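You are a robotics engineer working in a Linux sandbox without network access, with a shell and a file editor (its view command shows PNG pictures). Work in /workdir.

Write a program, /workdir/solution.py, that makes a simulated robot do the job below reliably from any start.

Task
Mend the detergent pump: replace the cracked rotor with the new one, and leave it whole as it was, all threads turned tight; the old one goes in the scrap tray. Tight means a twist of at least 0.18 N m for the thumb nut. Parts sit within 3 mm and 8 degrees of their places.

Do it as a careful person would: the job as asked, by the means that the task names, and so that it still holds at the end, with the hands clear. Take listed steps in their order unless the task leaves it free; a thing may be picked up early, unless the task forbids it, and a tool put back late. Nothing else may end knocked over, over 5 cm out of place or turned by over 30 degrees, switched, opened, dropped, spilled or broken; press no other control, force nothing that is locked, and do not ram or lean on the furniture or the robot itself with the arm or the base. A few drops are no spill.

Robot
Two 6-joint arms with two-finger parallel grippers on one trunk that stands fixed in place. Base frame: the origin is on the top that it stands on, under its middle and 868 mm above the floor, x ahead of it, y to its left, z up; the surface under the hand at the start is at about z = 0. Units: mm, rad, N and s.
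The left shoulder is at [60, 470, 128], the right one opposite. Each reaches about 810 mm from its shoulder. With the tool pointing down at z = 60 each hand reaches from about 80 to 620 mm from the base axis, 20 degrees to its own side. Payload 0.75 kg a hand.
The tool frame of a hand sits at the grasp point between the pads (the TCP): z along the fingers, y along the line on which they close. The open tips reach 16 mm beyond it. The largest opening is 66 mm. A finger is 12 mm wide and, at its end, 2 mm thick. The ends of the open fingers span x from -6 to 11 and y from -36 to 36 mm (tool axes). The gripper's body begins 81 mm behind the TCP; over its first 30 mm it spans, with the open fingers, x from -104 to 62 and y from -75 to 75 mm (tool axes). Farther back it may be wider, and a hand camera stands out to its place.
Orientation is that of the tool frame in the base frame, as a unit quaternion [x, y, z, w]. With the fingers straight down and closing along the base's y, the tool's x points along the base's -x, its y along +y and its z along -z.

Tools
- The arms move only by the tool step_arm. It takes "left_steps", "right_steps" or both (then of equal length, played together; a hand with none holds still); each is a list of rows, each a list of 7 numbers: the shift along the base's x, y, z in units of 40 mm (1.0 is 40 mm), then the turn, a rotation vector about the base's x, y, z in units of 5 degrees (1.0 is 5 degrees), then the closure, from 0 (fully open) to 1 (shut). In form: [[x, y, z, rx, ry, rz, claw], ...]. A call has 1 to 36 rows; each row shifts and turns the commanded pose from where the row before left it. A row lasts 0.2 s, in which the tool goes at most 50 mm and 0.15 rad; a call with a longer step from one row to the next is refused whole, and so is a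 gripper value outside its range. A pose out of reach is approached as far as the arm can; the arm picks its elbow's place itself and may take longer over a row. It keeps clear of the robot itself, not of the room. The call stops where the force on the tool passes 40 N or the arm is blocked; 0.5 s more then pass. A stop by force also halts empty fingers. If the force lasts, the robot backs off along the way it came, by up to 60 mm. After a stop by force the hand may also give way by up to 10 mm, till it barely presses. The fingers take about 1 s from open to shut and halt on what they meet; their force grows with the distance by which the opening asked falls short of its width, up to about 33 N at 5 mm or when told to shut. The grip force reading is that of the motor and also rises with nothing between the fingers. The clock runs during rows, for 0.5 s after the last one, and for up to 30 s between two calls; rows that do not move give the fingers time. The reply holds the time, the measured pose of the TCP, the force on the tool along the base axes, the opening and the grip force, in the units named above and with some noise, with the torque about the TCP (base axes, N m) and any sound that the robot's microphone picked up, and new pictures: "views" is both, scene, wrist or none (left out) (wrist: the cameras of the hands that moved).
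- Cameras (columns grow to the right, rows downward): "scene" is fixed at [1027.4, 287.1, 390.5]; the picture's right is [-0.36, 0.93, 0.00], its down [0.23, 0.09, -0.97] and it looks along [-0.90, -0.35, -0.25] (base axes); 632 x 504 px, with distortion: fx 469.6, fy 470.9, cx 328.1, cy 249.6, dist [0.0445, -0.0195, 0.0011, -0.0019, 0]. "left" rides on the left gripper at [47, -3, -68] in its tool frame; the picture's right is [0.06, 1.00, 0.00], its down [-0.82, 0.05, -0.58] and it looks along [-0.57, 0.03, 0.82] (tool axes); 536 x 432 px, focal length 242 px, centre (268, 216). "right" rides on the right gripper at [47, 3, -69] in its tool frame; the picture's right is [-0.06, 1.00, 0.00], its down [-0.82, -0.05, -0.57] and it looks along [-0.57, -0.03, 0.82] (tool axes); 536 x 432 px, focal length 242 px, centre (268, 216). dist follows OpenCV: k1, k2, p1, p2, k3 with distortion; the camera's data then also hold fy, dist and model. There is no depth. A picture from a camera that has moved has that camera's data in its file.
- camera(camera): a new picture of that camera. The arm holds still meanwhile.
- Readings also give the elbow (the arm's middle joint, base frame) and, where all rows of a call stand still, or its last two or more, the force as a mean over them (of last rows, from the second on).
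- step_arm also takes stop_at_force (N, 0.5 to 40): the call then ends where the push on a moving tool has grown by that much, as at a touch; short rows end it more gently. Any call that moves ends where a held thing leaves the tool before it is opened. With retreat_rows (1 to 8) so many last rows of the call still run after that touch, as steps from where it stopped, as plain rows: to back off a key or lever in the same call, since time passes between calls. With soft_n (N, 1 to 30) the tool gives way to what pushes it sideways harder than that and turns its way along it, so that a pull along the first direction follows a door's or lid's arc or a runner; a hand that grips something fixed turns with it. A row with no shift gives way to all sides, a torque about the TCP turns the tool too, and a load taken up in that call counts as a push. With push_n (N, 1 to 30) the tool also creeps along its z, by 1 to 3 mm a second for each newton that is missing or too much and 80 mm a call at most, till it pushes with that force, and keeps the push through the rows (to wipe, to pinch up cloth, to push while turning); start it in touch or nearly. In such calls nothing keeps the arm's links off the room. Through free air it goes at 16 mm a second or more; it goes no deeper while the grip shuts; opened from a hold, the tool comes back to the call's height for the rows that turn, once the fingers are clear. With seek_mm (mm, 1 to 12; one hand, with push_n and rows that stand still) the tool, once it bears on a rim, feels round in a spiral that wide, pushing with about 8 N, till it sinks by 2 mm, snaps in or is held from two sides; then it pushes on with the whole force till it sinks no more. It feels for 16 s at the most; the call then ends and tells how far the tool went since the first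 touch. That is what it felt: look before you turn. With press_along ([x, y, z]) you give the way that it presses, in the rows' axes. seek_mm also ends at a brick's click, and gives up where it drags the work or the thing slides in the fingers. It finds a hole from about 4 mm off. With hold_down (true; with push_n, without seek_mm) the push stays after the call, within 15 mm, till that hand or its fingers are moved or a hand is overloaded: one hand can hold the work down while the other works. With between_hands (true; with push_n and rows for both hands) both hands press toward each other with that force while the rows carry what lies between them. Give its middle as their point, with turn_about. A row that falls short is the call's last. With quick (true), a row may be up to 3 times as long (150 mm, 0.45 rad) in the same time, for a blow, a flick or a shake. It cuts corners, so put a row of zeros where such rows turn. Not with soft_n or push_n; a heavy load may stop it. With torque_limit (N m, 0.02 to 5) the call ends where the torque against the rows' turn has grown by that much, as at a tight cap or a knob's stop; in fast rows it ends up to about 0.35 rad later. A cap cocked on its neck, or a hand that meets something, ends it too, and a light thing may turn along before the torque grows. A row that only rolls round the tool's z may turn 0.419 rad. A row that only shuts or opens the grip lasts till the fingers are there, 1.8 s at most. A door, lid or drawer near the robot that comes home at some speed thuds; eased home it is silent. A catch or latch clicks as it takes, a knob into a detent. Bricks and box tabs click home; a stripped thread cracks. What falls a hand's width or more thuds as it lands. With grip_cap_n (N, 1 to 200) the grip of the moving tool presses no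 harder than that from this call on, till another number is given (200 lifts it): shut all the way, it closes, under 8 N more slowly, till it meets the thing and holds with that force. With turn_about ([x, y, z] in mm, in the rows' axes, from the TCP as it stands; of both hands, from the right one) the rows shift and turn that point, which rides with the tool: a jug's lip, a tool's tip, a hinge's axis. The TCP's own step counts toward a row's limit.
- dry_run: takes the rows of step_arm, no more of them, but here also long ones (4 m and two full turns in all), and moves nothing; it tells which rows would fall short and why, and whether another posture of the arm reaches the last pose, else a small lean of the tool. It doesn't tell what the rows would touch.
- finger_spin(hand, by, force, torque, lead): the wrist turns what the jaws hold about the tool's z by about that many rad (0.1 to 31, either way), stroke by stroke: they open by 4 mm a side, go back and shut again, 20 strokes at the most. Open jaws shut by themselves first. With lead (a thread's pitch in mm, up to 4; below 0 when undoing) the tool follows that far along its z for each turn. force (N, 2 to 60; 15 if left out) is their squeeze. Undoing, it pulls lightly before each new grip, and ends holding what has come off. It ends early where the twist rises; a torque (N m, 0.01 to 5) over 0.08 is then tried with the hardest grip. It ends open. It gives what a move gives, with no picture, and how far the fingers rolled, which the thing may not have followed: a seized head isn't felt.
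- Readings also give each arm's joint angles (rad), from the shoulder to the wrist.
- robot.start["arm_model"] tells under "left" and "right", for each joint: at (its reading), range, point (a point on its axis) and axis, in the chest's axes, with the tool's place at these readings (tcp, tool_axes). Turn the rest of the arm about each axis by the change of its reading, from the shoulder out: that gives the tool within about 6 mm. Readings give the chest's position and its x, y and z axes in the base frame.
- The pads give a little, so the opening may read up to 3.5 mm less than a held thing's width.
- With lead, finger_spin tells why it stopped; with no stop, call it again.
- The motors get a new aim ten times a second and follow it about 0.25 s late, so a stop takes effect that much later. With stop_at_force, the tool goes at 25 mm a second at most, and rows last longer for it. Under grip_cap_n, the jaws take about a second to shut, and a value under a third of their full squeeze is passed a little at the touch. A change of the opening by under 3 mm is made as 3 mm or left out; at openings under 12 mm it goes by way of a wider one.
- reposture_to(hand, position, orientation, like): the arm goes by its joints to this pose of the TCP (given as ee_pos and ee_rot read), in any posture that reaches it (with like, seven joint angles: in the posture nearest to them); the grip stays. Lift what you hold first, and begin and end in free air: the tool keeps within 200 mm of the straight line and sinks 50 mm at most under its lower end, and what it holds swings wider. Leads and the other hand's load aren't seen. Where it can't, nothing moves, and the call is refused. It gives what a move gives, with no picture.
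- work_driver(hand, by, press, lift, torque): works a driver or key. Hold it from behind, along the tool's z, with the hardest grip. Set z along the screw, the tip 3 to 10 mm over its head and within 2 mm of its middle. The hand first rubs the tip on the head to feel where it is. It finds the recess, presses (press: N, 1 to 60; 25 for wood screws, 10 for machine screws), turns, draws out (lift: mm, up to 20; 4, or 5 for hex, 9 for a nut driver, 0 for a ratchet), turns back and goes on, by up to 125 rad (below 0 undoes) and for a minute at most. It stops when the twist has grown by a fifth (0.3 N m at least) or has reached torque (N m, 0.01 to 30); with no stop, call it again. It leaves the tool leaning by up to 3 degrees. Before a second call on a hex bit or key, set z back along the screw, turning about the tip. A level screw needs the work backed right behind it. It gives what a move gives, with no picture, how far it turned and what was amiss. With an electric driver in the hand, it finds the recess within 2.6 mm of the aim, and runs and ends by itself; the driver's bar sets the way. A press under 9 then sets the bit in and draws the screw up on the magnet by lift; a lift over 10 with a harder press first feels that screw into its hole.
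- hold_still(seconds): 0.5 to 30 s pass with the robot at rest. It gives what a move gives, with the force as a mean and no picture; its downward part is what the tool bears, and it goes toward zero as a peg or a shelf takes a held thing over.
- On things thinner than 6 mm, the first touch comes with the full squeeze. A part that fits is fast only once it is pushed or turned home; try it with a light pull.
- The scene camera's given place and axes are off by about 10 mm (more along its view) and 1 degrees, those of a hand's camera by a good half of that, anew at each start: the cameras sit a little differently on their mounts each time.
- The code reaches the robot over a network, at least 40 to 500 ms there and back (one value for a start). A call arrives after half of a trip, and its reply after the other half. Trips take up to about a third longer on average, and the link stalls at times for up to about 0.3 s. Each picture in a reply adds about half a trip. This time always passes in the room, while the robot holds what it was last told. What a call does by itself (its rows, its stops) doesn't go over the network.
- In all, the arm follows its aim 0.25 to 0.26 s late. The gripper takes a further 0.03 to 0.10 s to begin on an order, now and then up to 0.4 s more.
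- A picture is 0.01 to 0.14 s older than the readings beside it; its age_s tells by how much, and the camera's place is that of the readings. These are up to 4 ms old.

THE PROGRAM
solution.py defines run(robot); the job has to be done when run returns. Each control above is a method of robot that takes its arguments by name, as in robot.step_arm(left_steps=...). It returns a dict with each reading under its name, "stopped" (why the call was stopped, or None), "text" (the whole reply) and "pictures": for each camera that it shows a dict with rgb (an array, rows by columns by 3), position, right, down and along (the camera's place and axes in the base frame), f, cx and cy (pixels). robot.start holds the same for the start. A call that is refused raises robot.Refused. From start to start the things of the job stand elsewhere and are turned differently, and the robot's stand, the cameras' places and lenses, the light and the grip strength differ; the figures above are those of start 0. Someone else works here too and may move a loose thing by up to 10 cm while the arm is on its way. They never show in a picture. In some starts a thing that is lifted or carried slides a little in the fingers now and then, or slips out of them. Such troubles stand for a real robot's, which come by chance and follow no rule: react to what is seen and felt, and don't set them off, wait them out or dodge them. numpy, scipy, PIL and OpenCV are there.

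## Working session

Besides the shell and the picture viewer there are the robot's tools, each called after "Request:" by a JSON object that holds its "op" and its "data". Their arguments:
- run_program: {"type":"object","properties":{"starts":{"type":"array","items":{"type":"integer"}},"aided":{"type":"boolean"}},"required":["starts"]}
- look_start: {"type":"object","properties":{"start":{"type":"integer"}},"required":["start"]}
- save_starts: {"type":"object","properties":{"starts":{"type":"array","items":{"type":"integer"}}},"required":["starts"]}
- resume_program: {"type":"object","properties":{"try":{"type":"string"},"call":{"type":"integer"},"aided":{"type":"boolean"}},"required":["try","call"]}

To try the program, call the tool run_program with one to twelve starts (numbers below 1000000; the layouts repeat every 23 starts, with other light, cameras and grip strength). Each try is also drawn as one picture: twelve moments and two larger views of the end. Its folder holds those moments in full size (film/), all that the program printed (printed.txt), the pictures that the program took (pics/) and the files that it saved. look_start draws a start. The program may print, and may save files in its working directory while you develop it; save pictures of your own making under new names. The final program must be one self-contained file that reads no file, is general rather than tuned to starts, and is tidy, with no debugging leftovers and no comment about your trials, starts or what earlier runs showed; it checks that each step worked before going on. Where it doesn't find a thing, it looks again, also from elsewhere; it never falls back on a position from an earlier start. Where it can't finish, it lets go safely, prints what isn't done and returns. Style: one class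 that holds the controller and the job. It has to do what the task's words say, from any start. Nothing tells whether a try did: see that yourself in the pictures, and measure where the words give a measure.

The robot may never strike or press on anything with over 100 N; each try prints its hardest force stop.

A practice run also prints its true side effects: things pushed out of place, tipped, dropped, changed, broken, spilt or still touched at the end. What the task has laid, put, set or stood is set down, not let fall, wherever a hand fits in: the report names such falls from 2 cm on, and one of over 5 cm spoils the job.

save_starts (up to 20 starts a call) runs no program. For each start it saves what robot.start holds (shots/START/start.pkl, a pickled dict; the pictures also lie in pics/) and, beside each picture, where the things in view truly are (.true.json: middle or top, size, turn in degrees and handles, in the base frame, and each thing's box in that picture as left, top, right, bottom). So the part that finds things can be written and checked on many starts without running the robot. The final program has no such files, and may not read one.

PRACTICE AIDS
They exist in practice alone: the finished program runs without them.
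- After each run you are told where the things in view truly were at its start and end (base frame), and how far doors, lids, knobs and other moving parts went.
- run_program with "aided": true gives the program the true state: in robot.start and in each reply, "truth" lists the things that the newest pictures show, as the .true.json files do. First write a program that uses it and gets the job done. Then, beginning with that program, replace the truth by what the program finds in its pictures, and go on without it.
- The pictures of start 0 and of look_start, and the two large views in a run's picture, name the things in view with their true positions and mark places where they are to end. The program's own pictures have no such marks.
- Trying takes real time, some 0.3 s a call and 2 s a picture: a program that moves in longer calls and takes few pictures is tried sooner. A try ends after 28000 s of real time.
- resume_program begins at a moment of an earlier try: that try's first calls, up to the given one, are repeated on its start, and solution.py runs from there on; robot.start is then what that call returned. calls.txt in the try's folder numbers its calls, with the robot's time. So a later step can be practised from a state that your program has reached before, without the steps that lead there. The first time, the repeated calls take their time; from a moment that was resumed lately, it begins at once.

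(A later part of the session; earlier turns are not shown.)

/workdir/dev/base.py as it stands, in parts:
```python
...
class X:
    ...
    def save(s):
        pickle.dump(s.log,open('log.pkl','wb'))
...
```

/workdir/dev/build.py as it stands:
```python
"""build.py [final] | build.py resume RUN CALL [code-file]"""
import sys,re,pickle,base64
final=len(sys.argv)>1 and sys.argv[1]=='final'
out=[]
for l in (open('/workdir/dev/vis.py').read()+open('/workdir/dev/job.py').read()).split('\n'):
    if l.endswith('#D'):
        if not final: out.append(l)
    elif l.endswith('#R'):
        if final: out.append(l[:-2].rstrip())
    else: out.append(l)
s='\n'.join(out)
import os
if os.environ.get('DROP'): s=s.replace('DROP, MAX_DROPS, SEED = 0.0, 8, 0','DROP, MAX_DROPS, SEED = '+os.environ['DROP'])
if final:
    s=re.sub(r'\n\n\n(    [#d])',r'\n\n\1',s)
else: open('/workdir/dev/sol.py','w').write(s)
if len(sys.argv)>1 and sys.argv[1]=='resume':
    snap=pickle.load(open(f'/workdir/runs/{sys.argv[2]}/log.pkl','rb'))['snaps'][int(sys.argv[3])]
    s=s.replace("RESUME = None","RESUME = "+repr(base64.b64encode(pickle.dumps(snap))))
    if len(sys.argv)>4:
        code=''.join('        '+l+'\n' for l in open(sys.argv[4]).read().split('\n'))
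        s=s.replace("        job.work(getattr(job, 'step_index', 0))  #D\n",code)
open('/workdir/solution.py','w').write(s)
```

Request:
{"op": "run_program", "data": {"starts": [100,101,102,103,104,105,106,107,108,109,110,111]}}

```text
start 100: the program ran to its end; ended at 741 s after 544 calls; force stops 0; side effects: none; picture: runs/022_start100/film.png
truly, at the start (base frame, mm): new rotor middle [297.0, 66.0, 14.0], turned -33.0 degrees; pump cover middle [270.0, 270.0, 69.0], turned -90.0 degrees; thumb nut middle [270.0, 312.0, 82.0], turned -90.0 degrees; thumb nut middle [270.0, 228.0, 82.0], turned -90.0 degrees; cracked rotor middle [270.0, 270.0, 64.0], turned -90.0 degrees; scrap tray top [226.0, 382.0, 4.0], turned -152.0 degrees; large wooden board middle [554.0, -363.0, 6.0], turned -90.0 degrees; scrap tray middle [226.0, 382.0, 13.0], turned -152.0 degrees; red stop button middle [509.0, 337.0, 68.0], slid to -0.0 (shut 0.0, open 4.0); green wash button middle [509.0, 379.0, 68.0], slid to -0.0 (shut 0.0, open 4.0); fork middle [540.0, -221.0, 25.0], turned 68.0 degrees; belt switch middle [509.0, 435.0, 73.0], turned to 0.0 degrees (shut 0.0, open 50.0); fork middle [591.0, -202.0, 22.0], turned 144.0 degrees; main switch middle [509.0, 496.0, 73.0], turned to 0.0 degrees (shut 0.0, open 90.0)
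truly, at the end (base frame, mm): new rotor middle [270.0, 270.0, 64.0], turned -90.0 degrees; pump cover middle [270.0, 271.0, 69.0], turned -90.0 degrees; thumb nut middle [270.0, 312.0, 82.0], turned -45.0 degrees; thumb nut middle [270.0, 228.0, 82.0], turned -106.0 degrees; cracked rotor middle [224.0, 383.0, 18.0], turned -62.0 degrees; scrap tray top [226.0, 382.0, 4.0], turned -152.0 degrees; scrap tray middle [226.0, 382.0, 13.0], turned -152.0 degrees; large wooden board middle [554.0, -363.0, 6.0], turned -90.0 degrees; red stop button middle [509.0, 337.0, 68.0], slid to -0.0 (shut 0.0, open 4.0); green wash button middle [509.0, 379.0, 68.0], slid to -0.0 (shut 0.0, open 4.0); belt switch middle [509.0, 435.0, 73.0], turned to 0.0 degrees (shut 0.0, open 50.0); fork middle [540.0, -221.0, 25.0], turned 68.0 degrees; main switch middle [509.0, 496.0, 73.0], turned to 0.0 degrees (shut 0.0, open 90.0); fork middle [591.0, -202.0, 22.0], turned 144.0 degrees
truly, parts that move: red stop button slides from 0 (shut) to 4 (open) mm: -0 at the start, -0 to -0 on the way, -0 at the end; green wash button slides from 0 (shut) to 4 (open) mm: -0 at the start, -0 to -0 on the way, -0 at the end; belt switch turns from 0 (shut) to 50 (open) degrees: 0 at the start, 0 to 0 on the way, 0 at the end; main switch turns from 0 (shut) to 90 (open) degrees: 0 at the start, 0 to 0 on the way, 0 at the end
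The first nut is tight at 0.40 N m.
The second nut is tight at 0.39 N m.
The pump is mended, and the cracked rotor lies in the tray.

start 101: the program ran to its end; ended at 786 s after 558 calls; force stops 0; side effects: none; picture: runs/022_start101/film.png
truly, at the start (base frame, mm): new rotor middle [181.0, 102.0, 14.0], turned -171.0 degrees; pump cover middle [270.0, 220.0, 69.0], turned -90.0 degrees; thumb nut middle [270.0, 262.0, 82.0], turned -90.0 degrees; thumb nut middle [270.0, 178.0, 82.0], turned -90.0 degrees; cracked rotor middle [270.0, 220.0, 64.0], turned -90.0 degrees; scrap tray top [359.0, 232.0, 4.0], turned 94.0 degrees; main switch middle [509.0, 446.0, 73.0], turned to 0.0 degrees (shut 0.0, open 90.0); belt switch middle [509.0, 385.0, 73.0], turned to 0.0 degrees (shut 0.0, open 50.0); green wash button middle [509.0, 329.0, 68.0], slid to -0.0 (shut 0.0, open 4.0); red stop button middle [509.0, 287.0, 68.0], slid to -0.0 (shut 0.0, open 4.0); large wooden board middle [554.0, -413.0, 6.0], turned -90.0 degrees; fork middle [540.0, -271.0, 25.0], turned 68.0 degrees; scrap tray middle [359.0, 232.0, 13.0], turned 94.0 degrees; fork middle [591.0, -252.0, 22.0], turned 144.0 degrees
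truly, at the end (base frame, mm): new rotor middle [270.0, 220.0, 64.0], turned -90.0 degrees; pump cover middle [270.0, 220.0, 69.0], turned -91.0 degrees; thumb nut middle [270.0, 262.0, 82.0], turned 2.0 degrees; thumb nut middle [270.0, 178.0, 82.0], turned 78.0 degrees; cracked rotor middle [359.0, 232.0, 18.0], turned -88.0 degrees; scrap tray top [359.0, 232.0, 4.0], turned 94.0 degrees; scrap tray middle [359.0, 232.0, 13.0], turned 94.0 degrees; large wooden board middle [554.0, -413.0, 6.0], turned -90.0 degrees; red stop button middle [509.0, 287.0, 68.0], slid to -0.0 (shut 0.0, open 4.0); green wash button middle [509.0, 329.0, 68.0], slid to -0.0 (shut 0.0, open 4.0); fork middle [540.0, -271.0, 25.0], turned 68.0 degrees; belt switch middle [509.0, 385.0, 73.0], turned to 0.0 degrees (shut 0.0, open 50.0); fork middle [591.0, -252.0, 22.0], turned 144.0 degrees; main switch middle [509.0, 446.0, 73.0], turned to 0.0 degrees (shut 0.0, open 90.0)
truly, parts that move: main switch turns from 0 (shut) to 90 (open) degrees: 0 at the start, 0 to 0 on the way, 0 at the end; belt switch turns from 0 (shut) to 50 (open) degrees: 0 at the start, 0 to 0 on the way, 0 at the end; green wash button slides from 0 (shut) to 4 (open) mm: -0 at the start, -0 to -0 on the way, -0 at the end; red stop button slides from 0 (shut) to 4 (open) mm: -0 at the start, -0 to -0 on the way, -0 at the end
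The first nut is tight at 0.35 N m.
The second nut is tight at 0.39 N m.
The pump is mended, and the cracked rotor lies in the tray.

start 102: the program ran to its end; ended at 818 s after 557 calls; force stops 0; side effects: none; picture: runs/022_start102/film.png
truly, at the start (base frame, mm): new rotor middle [409.0, 5.0, 14.0], turned -25.0 degrees; pump cover middle [320.0, 220.0, 69.0], turned -90.0 degrees; thumb nut middle [320.0, 262.0, 82.0], turned -90.0 degrees; thumb nut middle [320.0, 178.0, 82.0], turned -90.0 degrees; cracked rotor middle [320.0, 220.0, 64.0], turned -90.0 degrees; scrap tray top [310.0, 390.0, 4.0], turned -90.0 degrees; large wooden board middle [604.0, -413.0, 6.0], turned -90.0 degrees; fork middle [590.0, -271.0, 25.0], turned 68.0 degrees; scrap tray middle [310.0, 390.0, 13.0], turned -90.0 degrees; fork middle [641.0, -252.0, 22.0], turned 144.0 degrees; belt switch middle [559.0, 385.0, 73.0], turned to 0.0 degrees (shut 0.0, open 50.0); main switch middle [559.0, 446.0, 73.0], turned to 0.0 degrees (shut 0.0, open 90.0); green wash button middle [559.0, 329.0, 68.0], slid to -0.0 (shut 0.0, open 4.0); red stop button middle [559.0, 287.0, 68.0], slid to -0.0 (shut 0.0, open 4.0)
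truly, at the end (base frame, mm): new rotor middle [320.0, 220.0, 64.0], turned -90.0 degrees; pump cover middle [320.0, 220.0, 69.0], turned -91.0 degrees; thumb nut middle [320.0, 262.0, 82.0], turned 174.0 degrees; thumb nut middle [320.0, 178.0, 82.0], turned 86.0 degrees; cracked rotor middle [315.0, 389.0, 18.0], turned -62.0 degrees; scrap tray top [310.0, 390.0, 4.0], turned -90.0 degrees; scrap tray middle [310.0, 390.0, 13.0], turned -90.0 degrees; large wooden board middle [604.0, -413.0, 6.0], turned -90.0 degrees; red stop button middle [559.0, 287.0, 68.0], slid to -0.0 (shut 0.0, open 4.0); green wash button middle [559.0, 329.0, 68.0], slid to -0.0 (shut 0.0, open 4.0); belt switch middle [559.0, 385.0, 73.0], turned to 0.0 degrees (shut 0.0, open 50.0); fork middle [590.0, -271.0, 25.0], turned 68.0 degrees; main switch middle [559.0, 446.0, 73.0], turned to 0.0 degrees (shut 0.0, open 90.0); fork middle [641.0, -252.0, 22.0], turned 144.0 degrees
truly, parts that move: belt switch turns from 0 (shut) to 50 (open) degrees: 0 at the start, 0 to 0 on the way, 0 at the end; main switch turns from 0 (shut) to 90 (open) degrees: 0 at the start, 0 to 0 on the way, 0 at the end; green wash button slides from 0 (shut) to 4 (open) mm: -0 at the start, -0 to -0 on the way, -0 at the end; red stop button slides from 0 (shut) to 4 (open) mm: -0 at the start, -0 to -0 on the way, -0 at the end
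The first nut is tight at 0.35 N m.
The second nut is tight at 0.42 N m.
The pump is mended, and the cracked rotor lies in the tray.

start 103: the program ran to its end; ended at 752 s after 545 calls; force stops 0; side effects: none; picture: runs/022_start103/film.png
truly, at the start (base frame, mm): new rotor middle [488.0, 85.0, 14.0], turned 2.0 degrees; pump cover middle [320.0, 220.0, 69.0], turned -90.0 degrees; thumb nut middle [320.0, 262.0, 82.0], turned -90.0 degrees; thumb nut middle [320.0, 178.0, 82.0], turned -90.0 degrees; cracked rotor middle [320.0, 220.0, 64.0], turned -90.0 degrees; scrap tray top [381.0, 335.0, 4.0], turned -53.0 degrees; large wooden board middle [604.0, -413.0, 6.0], turned -90.0 degrees; fork middle [590.0, -271.0, 25.0], turned 68.0 degrees; scrap tray middle [381.0, 335.0, 13.0], turned -53.0 degrees; fork middle [641.0, -252.0, 22.0], turned 144.0 degrees; main switch middle [559.0, 446.0, 73.0], turned to 0.0 degrees (shut 0.0, open 90.0); belt switch middle [559.0, 385.0, 73.0], turned to 0.0 degrees (shut 0.0, open 50.0); green wash button middle [559.0, 329.0, 68.0], slid to -0.0 (shut 0.0, open 4.0); red stop button middle [559.0, 287.0, 68.0], slid to -0.0 (shut 0.0, open 4.0)
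truly, at the end (base frame, mm): new rotor middle [320.0, 220.0, 64.0], turned 90.0 degrees; pump cover middle [320.0, 220.0, 69.0], turned -90.0 degrees; thumb nut middle [320.0, 262.0, 82.0], turned -176.0 degrees; thumb nut middle [320.0, 178.0, 82.0], turned 99.0 degrees; cracked rotor middle [383.0, 336.0, 18.0], turned -83.0 degrees; scrap tray top [381.0, 335.0, 4.0], turned -53.0 degrees; scrap tray middle [381.0, 335.0, 13.0], turned -53.0 degrees; large wooden board middle [604.0, -413.0, 6.0], turned -90.0 degrees; red stop button middle [559.0, 287.0, 68.0], slid to -0.0 (shut 0.0, open 4.0); green wash button middle [559.0, 329.0, 68.0], slid to -0.0 (shut 0.0, open 4.0); belt switch middle [559.0, 385.0, 73.0], turned to 0.0 degrees (shut 0.0, open 50.0); fork middle [590.0, -271.0, 25.0], turned 68.0 degrees; fork middle [641.0, -252.0, 22.0], turned 144.0 degrees
truly, parts that move: main switch turns from 0 (shut) to 90 (open) degrees: 0 at the start, 0 to 0 on the way, 0 at the end; belt switch turns from 0 (shut) to 50 (open) degrees: 0 at the start, 0 to 0 on the way, 0 at the end; green wash button slides from 0 (shut) to 4 (open) mm: -0 at the start, -0 to -0 on the way, -0 at the end; red stop button slides from 0 (shut) to 4 (open) mm: -0 at the start, -0 to -0 on the way, -0 at the end
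The first nut is tight at 0.35 N m.
The second nut is tight at 0.41 N m.
The pump is mended, and the cracked rotor lies in the tray.

start 104: the program ran to its end; ended at 912 s after 684 calls; force stops 1, the hardest at 50 N; side effects: none; picture: runs/022_start104/film.png
truly, at the start (base frame, mm): new rotor middle [274.0, 82.0, 14.0], turned 93.0 degrees; pump cover middle [270.0, 220.0, 69.0], turned -90.0 degrees; thumb nut middle [270.0, 262.0, 82.0], turned -90.0 degrees; thumb nut middle [270.0, 178.0, 82.0], turned -90.0 degrees; cracked rotor middle [270.0, 220.0, 64.0], turned -90.0 degrees; scrap tray top [219.0, 342.0, 4.0], turned -99.0 degrees; large wooden board middle [554.0, -413.0, 6.0], turned -90.0 degrees; fork middle [540.0, -271.0, 25.0], turned 68.0 degrees; fork middle [591.0, -252.0, 22.0], turned 144.0 degrees; scrap tray middle [219.0, 342.0, 13.0], turned -99.0 degrees; green wash button middle [509.0, 329.0, 68.0], slid to -0.0 (shut 0.0, open 4.0); red stop button middle [509.0, 287.0, 68.0], slid to -0.0 (shut 0.0, open 4.0); belt switch middle [509.0, 385.0, 73.0], turned to 0.0 degrees (shut 0.0, open 50.0); main switch middle [509.0, 446.0, 73.0], turned to 0.0 degrees (shut 0.0, open 90.0)
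truly, at the end (base frame, mm): new rotor middle [270.0, 220.0, 64.0], turned 90.0 degrees; pump cover middle [269.0, 220.0, 69.0], turned -90.0 degrees; thumb nut middle [270.0, 262.0, 82.0], turned -14.0 degrees; thumb nut middle [270.0, 178.0, 82.0], turned -105.0 degrees; cracked rotor middle [217.0, 342.0, 18.0], turned -68.0 degrees; scrap tray top [219.0, 342.0, 4.0], turned -99.0 degrees; scrap tray middle [219.0, 342.0, 13.0], turned -99.0 degrees; large wooden board middle [554.0, -413.0, 6.0], turned -90.0 degrees; red stop button middle [509.0, 287.0, 68.0], slid to -0.0 (shut 0.0, open 4.0); green wash button middle [509.0, 329.0, 68.0], slid to -0.0 (shut 0.0, open 4.0); fork middle [540.0, -271.0, 25.0], turned 68.0 degrees; belt switch middle [509.0, 385.0, 73.0], turned to 0.0 degrees (shut 0.0, open 50.0); fork middle [591.0, -252.0, 22.0], turned 144.0 degrees; main switch middle [509.0, 446.0, 73.0], turned to 0.0 degrees (shut 0.0, open 90.0)
truly, parts that move: green wash button slides from 0 (shut) to 4 (open) mm: -0 at the start, -0 to -0 on the way, -0 at the end; red stop button slides from 0 (shut) to 4 (open) mm: -0 at the start, -0 to -0 on the way, -0 at the end; belt switch turns from 0 (shut) to 50 (open) degrees: 0 at the start, 0 to 0 on the way, 0 at the end; main switch turns from 0 (shut) to 90 (open) degrees: 0 at the start, 0 to 0 on the way, 0 at the end
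A try failed: stopped in row 5 (left hand): the held thing left the tool
A try failed: the cover has been moved
A try failed: stopped in row 2 (left hand): the force on the tool passed its limit at 50 N (the readings are from after the stop)
A try failed: the hand did not get to its place
The first nut is tight at 0.35 N m.
The second nut is tight at 0.39 N m.
The pump is mended, and the cracked rotor lies in the tray.

start 105: the program ran to its end; ended at 759 s after 554 calls; force stops 0; side effects: none; picture: runs/022_start105/film.png
truly, at the start (base frame, mm): new rotor middle [330.0, 114.0, 14.0], turned 147.0 degrees; pump cover middle [270.0, 270.0, 69.0], turned -90.0 degrees; thumb nut middle [270.0, 312.0, 82.0], turned -90.0 degrees; thumb nut middle [270.0, 228.0, 82.0], turned -90.0 degrees; cracked rotor middle [270.0, 270.0, 64.0], turned -90.0 degrees; scrap tray top [213.0, 143.0, 4.0], turned -98.0 degrees; large wooden board middle [554.0, -363.0, 6.0], turned -90.0 degrees; belt switch middle [509.0, 435.0, 73.0], turned to 0.0 degrees (shut 0.0, open 50.0); main switch middle [509.0, 496.0, 73.0], turned to 0.0 degrees (shut 0.0, open 90.0); green wash button middle [509.0, 379.0, 68.0], slid to -0.0 (shut 0.0, open 4.0); red stop button middle [509.0, 337.0, 68.0], slid to -0.0 (shut 0.0, open 4.0); fork middle [540.0, -221.0, 25.0], turned 68.0 degrees; fork middle [591.0, -202.0, 22.0], turned 144.0 degrees; scrap tray middle [213.0, 143.0, 13.0], turned -98.0 degrees
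truly, at the end (base frame, mm): new rotor middle [270.0, 270.0, 64.0], turned 90.0 degrees; pump cover middle [270.0, 270.0, 69.0], turned -91.0 degrees; thumb nut middle [270.0, 312.0, 82.0], turned -1.0 degrees; thumb nut middle [270.0, 228.0, 82.0], turned 98.0 degrees; cracked rotor middle [215.0, 147.0, 18.0], turned -99.0 degrees; scrap tray top [213.0, 143.0, 4.0], turned -98.0 degrees; scrap tray middle [213.0, 143.0, 13.0], turned -98.0 degrees; large wooden board middle [554.0, -363.0, 6.0], turned -90.0 degrees; red stop button middle [509.0, 337.0, 68.0], slid to -0.0 (shut 0.0, open 4.0); green wash button middle [509.0, 379.0, 68.0], slid to -0.0 (shut 0.0, open 4.0); belt switch middle [509.0, 435.0, 73.0], turned to 0.0 degrees (shut 0.0, open 50.0); fork middle [540.0, -221.0, 25.0], turned 68.0 degrees; fork middle [591.0, -202.0, 22.0], turned 144.0 degrees
truly, parts that move: belt switch turns from 0 (shut) to 50 (open) degrees: 0 at the start, 0 to 0 on the way, 0 at the end; main switch turns from 0 (shut) to 90 (open) degrees: 0 at the start, 0 to 0 on the way, 0 at the end; green wash button slides from 0 (shut) to 4 (open) mm: -0 at the start, -0 to -0 on the way, -0 at the end; red stop button slides from 0 (shut) to 4 (open) mm: -0 at the start, -0 to -0 on the way, -0 at the end
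The first nut is tight at 0.35 N m.
The second nut is tight at 0.34 N m.
The pump is mended, and the cracked rotor lies in the tray.

start 106: the program ran to its end; ended at 811 s after 525 calls; force stops 0; side effects: none; picture: runs/022_start106/film.png
truly, at the start (base frame, mm): new rotor middle [255.0, 76.0, 14.0], turned -23.0 degrees; pump cover middle [270.0, 220.0, 69.0], turned -90.0 degrees; thumb nut middle [270.0, 262.0, 82.0], turned -90.0 degrees; thumb nut middle [270.0, 178.0, 82.0], turned -90.0 degrees; cracked rotor middle [270.0, 220.0, 64.0], turned -90.0 degrees; scrap tray top [260.0, 390.0, 4.0], turned -90.0 degrees; large wooden board middle [554.0, -413.0, 6.0], turned -90.0 degrees; fork middle [540.0, -271.0, 25.0], turned 68.0 degrees; scrap tray middle [260.0, 390.0, 13.0], turned -90.0 degrees; fork middle [591.0, -252.0, 22.0], turned 144.0 degrees; belt switch middle [509.0, 385.0, 73.0], turned to 0.0 degrees (shut 0.0, open 50.0); main switch middle [509.0, 446.0, 73.0], turned to 0.0 degrees (shut 0.0, open 90.0); green wash button middle [509.0, 329.0, 68.0], slid to -0.0 (shut 0.0, open 4.0); red stop button middle [509.0, 287.0, 68.0], slid to -0.0 (shut 0.0, open 4.0)
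truly, at the end (base frame, mm): new rotor middle [270.0, 220.0, 64.0], turned -90.0 degrees; pump cover middle [270.0, 220.0, 69.0], turned -91.0 degrees; thumb nut middle [270.0, 262.0, 82.0], turned 3.0 degrees; thumb nut middle [270.0, 178.0, 82.0], turned 94.0 degrees; cracked rotor middle [262.0, 388.0, 18.0], turned -61.0 degrees; scrap tray top [260.0, 390.0, 4.0], turned -90.0 degrees; large wooden board middle [554.0, -413.0, 6.0], turned -90.0 degrees; scrap tray middle [260.0, 390.0, 13.0], turned -90.0 degrees; red stop button middle [509.0, 287.0, 68.0], slid to -0.0 (shut 0.0, open 4.0); green wash button middle [509.0, 329.0, 68.0], slid to -0.0 (shut 0.0, open 4.0); fork middle [540.0, -271.0, 25.0], turned 68.0 degrees; belt switch middle [509.0, 385.0, 73.0], turned to 0.0 degrees (shut 0.0, open 50.0); fork middle [591.0, -252.0, 22.0], turned 144.0 degrees
truly, parts that move: belt switch turns from 0 (shut) to 50 (open) degrees: 0 at the start, 0 to 0 on the way, 0 at the end; main switch turns from 0 (shut) to 90 (open) degrees: 0 at the start, 0 to 0 on the way, 0 at the end; green wash button slides from 0 (shut) to 4 (open) mm: -0 at the start, -0 to -0 on the way, -0 at the end; red stop button slides from 0 (shut) to 4 (open) mm: -0 at the start, -0 to -0 on the way, -0 at the end
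The first nut is tight at 0.38 N m.
The second nut is tight at 0.38 N m.
The pump is mended, and the cracked rotor lies in the tray.

start 107: the program ran to its end; ended at 916 s after 544 calls; force stops 0; side effects: none; picture: runs/022_start107/film.png
truly, at the start (base frame, mm): new rotor middle [278.0, 73.0, 14.0], turned -179.0 degrees; pump cover middle [270.0, 220.0, 69.0], turned -90.0 degrees; thumb nut middle [270.0, 262.0, 82.0], turned -90.0 degrees; thumb nut middle [270.0, 178.0, 82.0], turned -90.0 degrees; cracked rotor middle [270.0, 220.0, 64.0], turned -90.0 degrees; scrap tray top [260.0, 390.0, 4.0], turned -90.0 degrees; large wooden board middle [554.0, -413.0, 6.0], turned -90.0 degrees; fork middle [540.0, -271.0, 25.0], turned 68.0 degrees; fork middle [591.0, -252.0, 22.0], turned 144.0 degrees; scrap tray middle [260.0, 390.0, 13.0], turned -90.0 degrees; belt switch middle [509.0, 385.0, 73.0], turned to 0.0 degrees (shut 0.0, open 50.0); green wash button middle [509.0, 329.0, 68.0], slid to -0.0 (shut 0.0, open 4.0); red stop button middle [509.0, 287.0, 68.0], slid to -0.0 (shut 0.0, open 4.0); main switch middle [509.0, 446.0, 73.0], turned to 0.0 degrees (shut 0.0, open 90.0)
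truly, at the end (base frame, mm): new rotor middle [270.0, 220.0, 64.0], turned 90.0 degrees; pump cover middle [270.0, 220.0, 69.0], turned -91.0 degrees; thumb nut middle [270.0, 262.0, 82.0], turned 19.0 degrees; thumb nut middle [270.0, 178.0, 82.0], turned 91.0 degrees; cracked rotor middle [259.0, 391.0, 18.0], turned -61.0 degrees; scrap tray top [259.0, 391.0, 4.0], turned -90.0 degrees; large wooden board middle [554.0, -413.0, 6.0], turned -90.0 degrees; scrap tray middle [259.0, 391.0, 13.0], turned -90.0 degrees; red stop button middle [509.0, 287.0, 68.0], slid to -0.0 (shut 0.0, open 4.0); green wash button middle [509.0, 329.0, 68.0], slid to -0.0 (shut 0.0, open 4.0); fork middle [540.0, -271.0, 25.0], turned 68.0 degrees; belt switch middle [509.0, 385.0, 73.0], turned to 0.0 degrees (shut 0.0, open 50.0); fork middle [591.0, -252.0, 22.0], turned 144.0 degrees
truly, parts that move: belt switch turns from 0 (shut) to 50 (open) degrees: 0 at the start, 0 to 0 on the way, 0 at the end; green wash button slides from 0 (shut) to 4 (open) mm: -0 at the start, -0 to -0 on the way, -0 at the end; red stop button slides from 0 (shut) to 4 (open) mm: -0 at the start, -0 to -0 on the way, -0 at the end; main switch turns from 0 (shut) to 90 (open) degrees: 0 at the start, 0 to 0 on the way, 0 at the end
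The first nut is tight at 0.37 N m.
The second nut is tight at 0.35 N m.
The pump is mended, and the cracked rotor lies in the tray.

start 108: the program ran to its end; ended at 853 s after 553 calls; force stops 0; side effects: none; picture: runs/022_start108/film.png
truly, at the start (base frame, mm): new rotor middle [222.0, 39.0, 14.0], turned -168.0 degrees; pump cover middle [270.0, 220.0, 69.0], turned -90.0 degrees; thumb nut middle [270.0, 262.0, 82.0], turned -90.0 degrees; thumb nut middle [270.0, 178.0, 82.0], turned -90.0 degrees; cracked rotor middle [270.0, 220.0, 64.0], turned -90.0 degrees; scrap tray top [296.0, 361.0, 4.0], turned 49.0 degrees; large wooden board middle [554.0, -413.0, 6.0], turned -90.0 degrees; scrap tray middle [296.0, 361.0, 13.0], turned 49.0 degrees; fork middle [540.0, -271.0, 25.0], turned 68.0 degrees; belt switch middle [509.0, 385.0, 73.0], turned to 0.0 degrees (shut 0.0, open 50.0); main switch middle [509.0, 446.0, 73.0], turned to 0.0 degrees (shut 0.0, open 90.0); green wash button middle [509.0, 329.0, 68.0], slid to -0.0 (shut 0.0, open 4.0); fork middle [591.0, -252.0, 22.0], turned 144.0 degrees; red stop button middle [509.0, 287.0, 68.0], slid to -0.0 (shut 0.0, open 4.0)
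truly, at the end (base frame, mm): new rotor middle [270.0, 220.0, 64.0], turned -90.0 degrees; pump cover middle [271.0, 220.0, 69.0], turned -90.0 degrees; thumb nut middle [270.0, 262.0, 82.0], turned -180.0 degrees; thumb nut middle [270.0, 178.0, 82.0], turned 88.0 degrees; cracked rotor middle [294.0, 362.0, 18.0], turned -70.0 degrees; scrap tray top [296.0, 361.0, 4.0], turned 49.0 degrees; scrap tray middle [296.0, 361.0, 13.0], turned 49.0 degrees; large wooden board middle [554.0, -413.0, 6.0], turned -90.0 degrees; red stop button middle [509.0, 287.0, 68.0], slid to -0.0 (shut 0.0, open 4.0); green wash button middle [509.0, 329.0, 68.0], slid to -0.0 (shut 0.0, open 4.0); fork middle [540.0, -271.0, 25.0], turned 68.0 degrees; belt switch middle [509.0, 385.0, 73.0], turned to 0.0 degrees (shut 0.0, open 50.0); fork middle [591.0, -252.0, 22.0], turned 144.0 degrees
truly, parts that move: belt switch turns from 0 (shut) to 50 (open) degrees: 0 at the start, 0 to 0 on the way, 0 at the end; main switch turns from 0 (shut) to 90 (open) degrees: 0 at the start, 0 to 0 on the way, 0 at the end; green wash button slides from 0 (shut) to 4 (open) mm: -0 at the start, -0 to -0 on the way, -0 at the end; red stop button slides from 0 (shut) to 4 (open) mm: -0 at the start, -0 to -0 on the way, -0 at the end
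The first nut is tight at 0.35 N m.
The second nut is tight at 0.38 N m.
The pump is mended, and the cracked rotor lies in the tray.

start 109: the program ran to its end; ended at 1238 s after 836 calls; force stops 0; side effects: none; picture: runs/022_start109/film.png
truly, at the start (base frame, mm): new rotor middle [341.0, 105.0, 14.0], turned 167.0 degrees; pump cover middle [220.0, 220.0, 69.0], turned -90.0 degrees; thumb nut middle [220.0, 262.0, 82.0], turned -90.0 degrees; thumb nut middle [220.0, 178.0, 82.0], turned -90.0 degrees; cracked rotor middle [220.0, 220.0, 64.0], turned -90.0 degrees; scrap tray top [134.0, 275.0, 4.0], turned 87.0 degrees; large wooden board middle [504.0, -413.0, 6.0], turned -90.0 degrees; main switch middle [459.0, 446.0, 73.0], turned to 0.0 degrees (shut 0.0, open 90.0); belt switch middle [459.0, 385.0, 73.0], turned to 0.0 degrees (shut 0.0, open 50.0); fork middle [490.0, -271.0, 25.0], turned 68.0 degrees; green wash button middle [459.0, 329.0, 68.0], slid to -0.0 (shut 0.0, open 4.0); red stop button middle [459.0, 287.0, 68.0], slid to -0.0 (shut 0.0, open 4.0); fork middle [541.0, -252.0, 22.0], turned 144.0 degrees; scrap tray middle [134.0, 275.0, 13.0], turned 87.0 degrees
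truly, at the end (base frame, mm): new rotor middle [220.0, 220.0, 64.0], turned 90.0 degrees; pump cover middle [220.0, 220.0, 69.0], turned -89.0 degrees; thumb nut middle [220.0, 262.0, 82.0], turned 112.0 degrees; thumb nut middle [220.0, 178.0, 82.0], turned -88.0 degrees; cracked rotor middle [135.0, 272.0, 18.0], turned -93.0 degrees; scrap tray top [134.0, 275.0, 4.0], turned 87.0 degrees; scrap tray middle [134.0, 275.0, 13.0], turned 87.0 degrees; large wooden board middle [504.0, -413.0, 6.0], turned -90.0 degrees; red stop button middle [459.0, 287.0, 68.0], slid to -0.0 (shut 0.0, open 4.0); fork middle [490.0, -271.0, 25.0], turned 68.0 degrees; green wash button middle [459.0, 329.0, 68.0], slid to -0.0 (shut 0.0, open 4.0); fork middle [541.0, -252.0, 22.0], turned 144.0 degrees
truly, parts that move: main switch turns from 0 (shut) to 90 (open) degrees: 0 at the start, 0 to 0 on the way, 0 at the end; belt switch turns from 0 (shut) to 50 (open) degrees: 0 at the start, 0 to 0 on the way, 0 at the end; green wash button slides from 0 (shut) to 4 (open) mm: -0 at the start, -0 to -0 on the way, -0 at the end; red stop button slides from 0 (shut) to 4 (open) mm: -0 at the start, -0 to -0 on the way, -0 at the end
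A try failed: stopped in row 4 (left hand): the held thing left the tool
The first nut is tight at 0.37 N m.
A try failed: stopped in row 5 (left hand): the held thing left the tool
A try failed: stopped in row 12 (left hand): the held thing left the tool
The second nut is tight at 0.35 N m.
The pump is mended, and the cracked rotor lies in the tray.

start 110: the program ran to its end; ended at 826 s after 547 calls; force stops 0; side effects: none; picture: runs/022_start110/film.png
truly, at the start (base frame, mm): new rotor middle [292.0, 0.0, 14.0], turned -81.0 degrees; pump cover middle [270.0, 220.0, 69.0], turned -90.0 degrees; thumb nut middle [270.0, 262.0, 82.0], turned -90.0 degrees; thumb nut middle [270.0, 178.0, 82.0], turned -90.0 degrees; cracked rotor middle [270.0, 220.0, 64.0], turned -90.0 degrees; scrap tray top [260.0, 390.0, 4.0], turned -90.0 degrees; large wooden board middle [554.0, -413.0, 6.0], turned -90.0 degrees; fork middle [540.0, -271.0, 25.0], turned 68.0 degrees; fork middle [591.0, -252.0, 22.0], turned 144.0 degrees; scrap tray middle [260.0, 390.0, 13.0], turned -90.0 degrees; belt switch middle [509.0, 385.0, 73.0], turned to 0.0 degrees (shut 0.0, open 50.0); green wash button middle [509.0, 329.0, 68.0], slid to -0.0 (shut 0.0, open 4.0); red stop button middle [509.0, 287.0, 68.0], slid to -0.0 (shut 0.0, open 4.0); main switch middle [509.0, 446.0, 73.0], turned to 0.0 degrees (shut 0.0, open 90.0)
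truly, at the end (base frame, mm): new rotor middle [270.0, 220.0, 64.0], turned -90.0 degrees; pump cover middle [269.0, 220.0, 69.0], turned -90.0 degrees; thumb nut middle [270.0, 262.0, 82.0], turned 6.0 degrees; thumb nut middle [270.0, 178.0, 82.0], turned 91.0 degrees; cracked rotor middle [259.0, 390.0, 18.0], turned -60.0 degrees; scrap tray top [260.0, 390.0, 4.0], turned -90.0 degrees; large wooden board middle [554.0, -413.0, 6.0], turned -90.0 degrees; scrap tray middle [260.0, 390.0, 13.0], turned -90.0 degrees; red stop button middle [509.0, 287.0, 68.0], slid to -0.0 (shut 0.0, open 4.0); green wash button middle [509.0, 329.0, 68.0], slid to -0.0 (shut 0.0, open 4.0); fork middle [540.0, -271.0, 25.0], turned 68.0 degrees; belt switch middle [509.0, 385.0, 73.0], turned to 0.0 degrees (shut 0.0, open 50.0); fork middle [591.0, -252.0, 22.0], turned 144.0 degrees
truly, parts that move: belt switch turns from 0 (shut) to 50 (open) degrees: 0 at the start, 0 to 0 on the way, 0 at the end; green wash button slides from 0 (shut) to 4 (open) mm: -0 at the start, -0 to -0 on the way, -0 at the end; red stop button slides from 0 (shut) to 4 (open) mm: -0 at the start, -0 to -0 on the way, -0 at the end; main switch turns from 0 (shut) to 90 (open) degrees: 0 at the start, 0 to 0 on the way, 0 at the end
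The first nut is tight at 0.40 N m.
The second nut is tight at 0.35 N m.
The pump is mended, and the cracked rotor lies in the tray.

start 111: the program ran to its end; ended at 862 s after 561 calls; force stops 0; side effects: none; picture: runs/022_start111/film.png
truly, at the start (base frame, mm): new rotor middle [226.0, -49.0, 14.0], turned 112.0 degrees; pump cover middle [270.0, 220.0, 69.0], turned -90.0 degrees; thumb nut middle [270.0, 262.0, 82.0], turned -90.0 degrees; thumb nut middle [270.0, 178.0, 82.0], turned -90.0 degrees; cracked rotor middle [270.0, 220.0, 64.0], turned -90.0 degrees; scrap tray middle [217.0, 340.0, 13.0], turned 4.0 degrees; large wooden board middle [554.0, -413.0, 6.0], turned -90.0 degrees; belt switch middle [509.0, 385.0, 73.0], turned to 0.0 degrees (shut 0.0, open 50.0); green wash button middle [509.0, 329.0, 68.0], slid to -0.0 (shut 0.0, open 4.0); main switch middle [509.0, 446.0, 73.0], turned to 0.0 degrees (shut 0.0, open 90.0); red stop button middle [509.0, 287.0, 68.0], slid to -0.0 (shut 0.0, open 4.0); fork middle [540.0, -271.0, 25.0], turned 68.0 degrees; fork middle [591.0, -252.0, 22.0], turned 144.0 degrees
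truly, at the end (base frame, mm): new rotor middle [270.0, 220.0, 64.0], turned 90.0 degrees; pump cover middle [270.0, 220.0, 69.0], turned -91.0 degrees; thumb nut middle [270.0, 262.0, 82.0], turned 179.0 degrees; thumb nut middle [270.0, 178.0, 82.0], turned -88.0 degrees; cracked rotor middle [219.0, 343.0, 18.0], turned -87.0 degrees; scrap tray top [218.0, 340.0, 4.0], turned 4.0 degrees; scrap tray middle [218.0, 340.0, 13.0], turned 4.0 degrees; large wooden board middle [554.0, -413.0, 6.0], turned -90.0 degrees; red stop button middle [509.0, 287.0, 68.0], slid to -0.0 (shut 0.0, open 4.0); green wash button middle [509.0, 329.0, 68.0], slid to -0.0 (shut 0.0, open 4.0); fork middle [540.0, -271.0, 25.0], turned 68.0 degrees; belt switch middle [509.0, 385.0, 73.0], turned to 0.0 degrees (shut 0.0, open 50.0); fork middle [591.0, -252.0, 22.0], turned 144.0 degrees
truly, parts that move: belt switch turns from 0 (shut) to 50 (open) degrees: 0 at the start, 0 to 0 on the way, 0 at the end; green wash button slides from 0 (shut) to 4 (open) mm: -0 at the start, -0 to -0 on the way, -0 at the end; main switch turns from 0 (shut) to 90 (open) degrees: 0 at the start, 0 to 0 on the way, 0 at the end; red stop button slides from 0 (shut) to 4 (open) mm: -0 at the start, -0 to -0 on the way, -0 at the end
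The first nut is tight at 0.36 N m.
The second nut is tight at 0.35 N m.
The pump is mended, and the cracked rotor lies in the tray.
```

View /workdir/runs/022_start104/film.png

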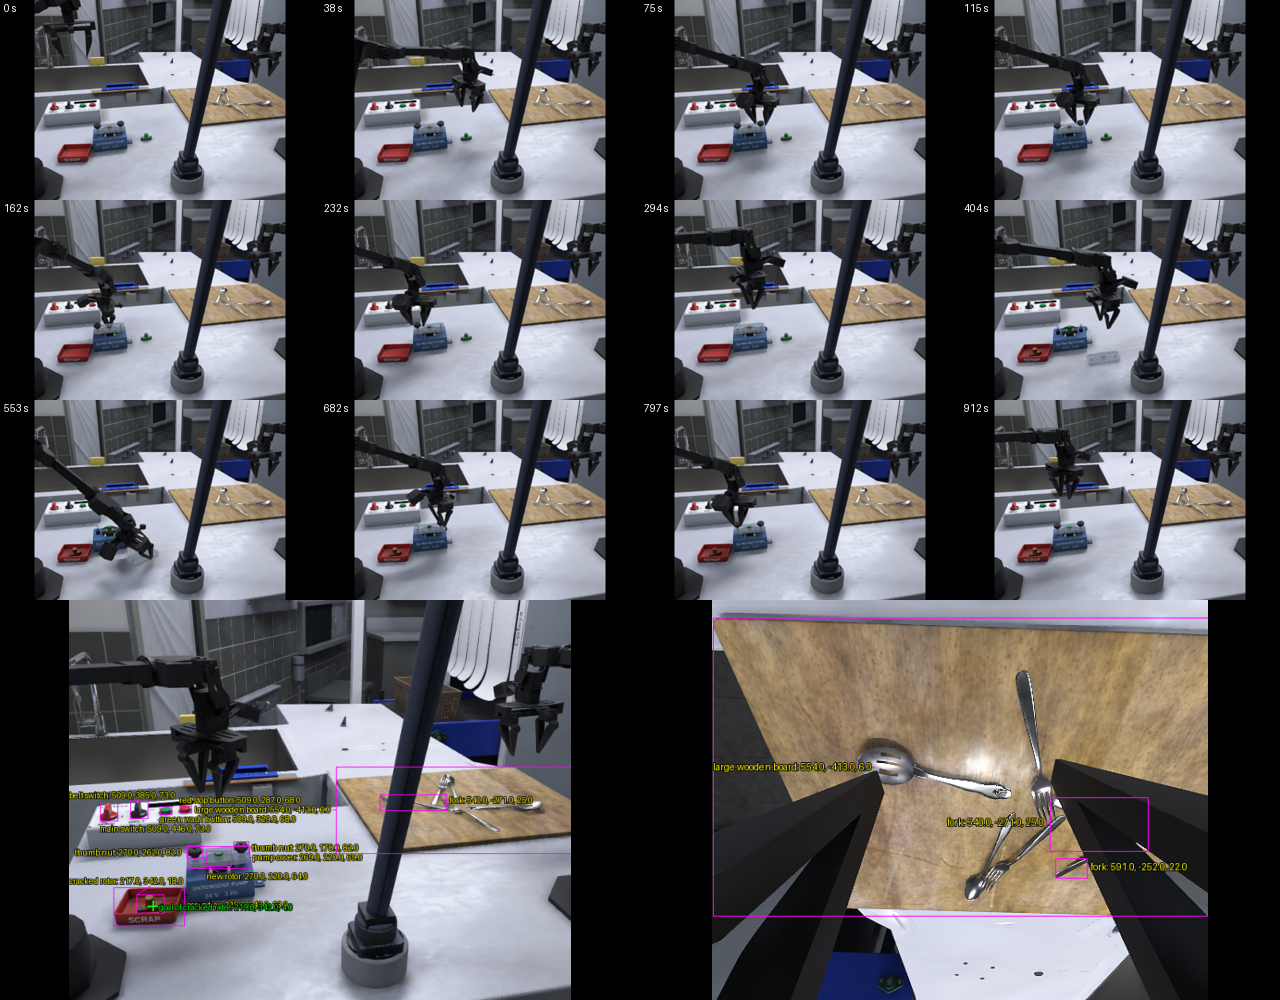

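```bash
cd /workdir; cp solution.py dev/final_a.py; grep -n -i "stop\|left the" runs/022_start104/calls.txt | cut -c1-220 | head; sed -n 1,3p runs/022_start104/calls.txt | cut -c1-250; python3 dev/build.py
```

```text
1 1.6 s step_arm
2 2.4 s step_arm
3 4.7 s step_arm
```

Request:
{"op": "run_program", "data": {"starts": [104], "aided": true}}

```text
start 104: the program ran to its end; ended at 748 s after 545 calls; force stops 0; side effects: none; picture: runs/023_start104/film.png
truly, at the start (base frame, mm): new rotor middle [274.0, 82.0, 14.0], turned 93.0 degrees; pump cover middle [270.0, 220.0, 69.0], turned -90.0 degrees; thumb nut middle [270.0, 262.0, 82.0], turned -90.0 degrees; thumb nut middle [270.0, 178.0, 82.0], turned -90.0 degrees; cracked rotor middle [270.0, 220.0, 64.0], turned -90.0 degrees; scrap tray top [219.0, 342.0, 4.0], turned -99.0 degrees; large wooden board middle [554.0, -413.0, 6.0], turned -90.0 degrees; fork middle [540.0, -271.0, 25.0], turned 68.0 degrees; fork middle [591.0, -252.0, 22.0], turned 144.0 degrees; scrap tray middle [219.0, 342.0, 13.0], turned -99.0 degrees; green wash button middle [509.0, 329.0, 68.0], slid to -0.0 (shut 0.0, open 4.0); red stop button middle [509.0, 287.0, 68.0], slid to -0.0 (shut 0.0, open 4.0); belt switch middle [509.0, 385.0, 73.0], turned to 0.0 degrees (shut 0.0, open 50.0); main switch middle [509.0, 446.0, 73.0], turned to 0.0 degrees (shut 0.0, open 90.0)
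truly, at the end (base frame, mm): new rotor middle [270.0, 220.0, 64.0], turned 90.0 degrees; pump cover middle [269.0, 220.0, 69.0], turned -90.0 degrees; thumb nut middle [270.0, 262.0, 82.0], turned -92.0 degrees; thumb nut middle [270.0, 178.0, 82.0], turned -87.0 degrees; cracked rotor middle [218.0, 341.0, 18.0], turned -69.0 degrees; scrap tray top [219.0, 342.0, 4.0], turned -99.0 degrees; scrap tray middle [219.0, 342.0, 13.0], turned -99.0 degrees; large wooden board middle [554.0, -413.0, 6.0], turned -90.0 degrees; red stop button middle [509.0, 287.0, 68.0], slid to -0.0 (shut 0.0, open 4.0); green wash button middle [509.0, 329.0, 68.0], slid to -0.0 (shut 0.0, open 4.0); fork middle [540.0, -271.0, 25.0], turned 68.0 degrees; belt switch middle [509.0, 385.0, 73.0], turned to 0.0 degrees (shut 0.0, open 50.0); fork middle [591.0, -252.0, 22.0], turned 144.0 degrees; main switch middle [509.0, 446.0, 73.0], turned to 0.0 degrees (shut 0.0, open 90.0)
truly, parts that move: green wash button slides from 0 (shut) to 4 (open) mm: -0 at the start, -0 to -0 on the way, -0 at the end; red stop button slides from 0 (shut) to 4 (open) mm: -0 at the start, -0 to -0 on the way, -0 at the end; belt switch turns from 0 (shut) to 50 (open) degrees: 0 at the start, 0 to 0 on the way, 0 at the end; main switch turns from 0 (shut) to 90 (open) degrees: 0 at the start, 0 to 0 on the way, 0 at the end
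185 remove_nut: stopped in row 5 : the held thing left t
The first nut is tight at 0.34 N m.
The second nut is tight at 0.37 N m.
The pump is mended, and the cracked rotor lies in the tray.
```

```bash
cd /workdir && ls runs/022_start104/pics | wc -l; cat runs/022_start104/pics/050_left.json | head -c 600; echo; grep -c dry runs/022_start104/calls.txt; grep dry runs/022_start104/calls.txt | head -3; python3 - <<'E'
import glob,json,numpy as np,os
for f in sorted(glob.glob('runs/022_start104/pics/*_left.json'))[88:150]:
    j=json.load(open(f)); print(os.path.basename(f)[:3],np.round(j['position']).astype(int),np.round(j['along'],1),end=' | ')
E
```

```text
276
{"position": [311.9, 155.2, 156.0], "right": [-0.5674, -0.8219, -0.0515], "down": [-0.6708, 0.4249, 0.6079], "along": [-0.4778, 0.3794, -0.7923], "f": 241.6, "cx": 268.0, "cy": 216.0, "age_s": 0.099}
0
442 [ 55 105 109] [ 0.   0.2 -1. ] | 449 [ 53  97 110] [-0.   0.2 -1. ] | 453 [176 107 135] [-0.1  0.2 -1. ] | 455 [175 108 106] [-0.1  0.2 -1. ] | 466 [154 177 327] [ 0.2 -0.5 -0.8] | 468 [156 153 219] [ 0.2 -0.5 -0.8] | 470 [267 215 202] [-0.4 -0.3 -0.8] | 472 [ 28 142 196] [ 0.6 -0.1 -0.8] | 475 [155 152 217] [ 0.2 -0.5 -0.8] | 479 [144 157 131] [ 0.3 -0.5 -0.8] | 481 [142 155 102] [ 0.3 -0.5 -0.8] | 490 [145 157 102] [ 0.3 -0.5 -0.9] | 493 [276 269 198] [ 0.  -0.5 -0.8] | 497 [273 267 172] [-0.  -0.5 -0.9] | 507 [273 269 176] [-0.  -0.5 -0.8] | 510 [351 247 214] [ 0.5 -0.3 -0.8] | 516 [421 224 131] [-0.6  0.  -0.8] | 518 [422 226 106] [-0.6  0.  -0.8] | 525 [425 223 105] [-0.6  0.  -0.8] | 528 [289 136 194] [-0.2  0.6 -0.8] | 532 [289 139 169] [-0.2  0.6 -0.8] | 535 [290 139 170] [-0.2  0.6 -0.8] | 537 [289 138 171] [-0.2  0.6 -0.8] | 550 [290 139 162] [-0.2  0.6 -0.8] | 559 [290 138 161] [-0.2  0.6 -0.8] | 569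 [289 136 160] [-0.2  0.6 -0.8] | 579 [289 138 160] [-0.2  0.6 -0.8] | 588 [289 138 161] [-0.2  0.6 -0.8] | 598 [290 137 158] [-0.2  0.6 -0.8] | 609 [241 219 161] [ 0.4 -0.4 -0.8] | 622 [256 226 162] [ 0.2 -0.5 -0.8] | 625 [339 192 215] [ 0.4 -0.4 -0.8] | 629 [408 162 131] [-0.6  0.1 -0.8] | 631 [409 164 104] [-0.6  0.1 -0.8] | 639 [410 161 103] [-0.6  0.1 -0.8] | 642 [292 224 199] [-0.3  0.5 -0.8] | 646 [295 226 172] [-0.3  0.5 -0.8] | 650 [294 225 171] [-0.3  0.5 -0.8] | 663 [296 226 164] [-0.3  0.5 -0.8] | 672 [294 224 163] [-0.3  0.5 -0.8] | 681 [295 225 161] [-0.3  0.5 -0.8] | 691 [296 226 160] [-0.3  0.5 -0.8] | 700 [294 224 160] [-0.3  0.5 -0.8] | 709 [295 225 160] [-0.3  0.5 -0.8] | 719 [237 298 161] [ 0.4 -0.3 -0.8] | 733 [252 309 163] [ 0.2 -0.5 -0.8] | 736 [193 367 222] [ 0.5 -0.3 -0.8] | 738 [192 368 218] [ 0.4 -0.3 -0.8] | 
```

```bash
cd /workdir && cat > dev/v21.py <<'E'
import glob,json,numpy as np,os,sys,cv2
from PIL import Image
run,a,b=sys.argv[1],int(sys.argv[2]),int(sys.argv[3]); ims=[]
for f in sorted(glob.glob(f'/workdir/runs/{run}/pics/*_left.json')):
    n=int(os.path.basename(f).split('_')[0])
    if not a<=n<=b: continue
    j=json.load(open(f)); im=cv2.resize(np.array(Image.open(f[:-4]+'png').convert('RGB')),(268,216),interpolation=cv2.INTER_AREA)
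    cv2.putText(im,f"{n} {np.round(j['position']).astype(int)}",(2,210),0,0.45,(255,255,0),1); ims.append(im)
while len(ims)%6: ims.append(np.zeros_like(ims[0]))
Image.fromarray(np.vstack([np.hstack(ims[i:i+6]) for i in range(0,len(ims),6)])).save('/workdir/dev/m.png')
E
python3 dev/v21.py 022_start104 345 482
```

```text
(no output)
```

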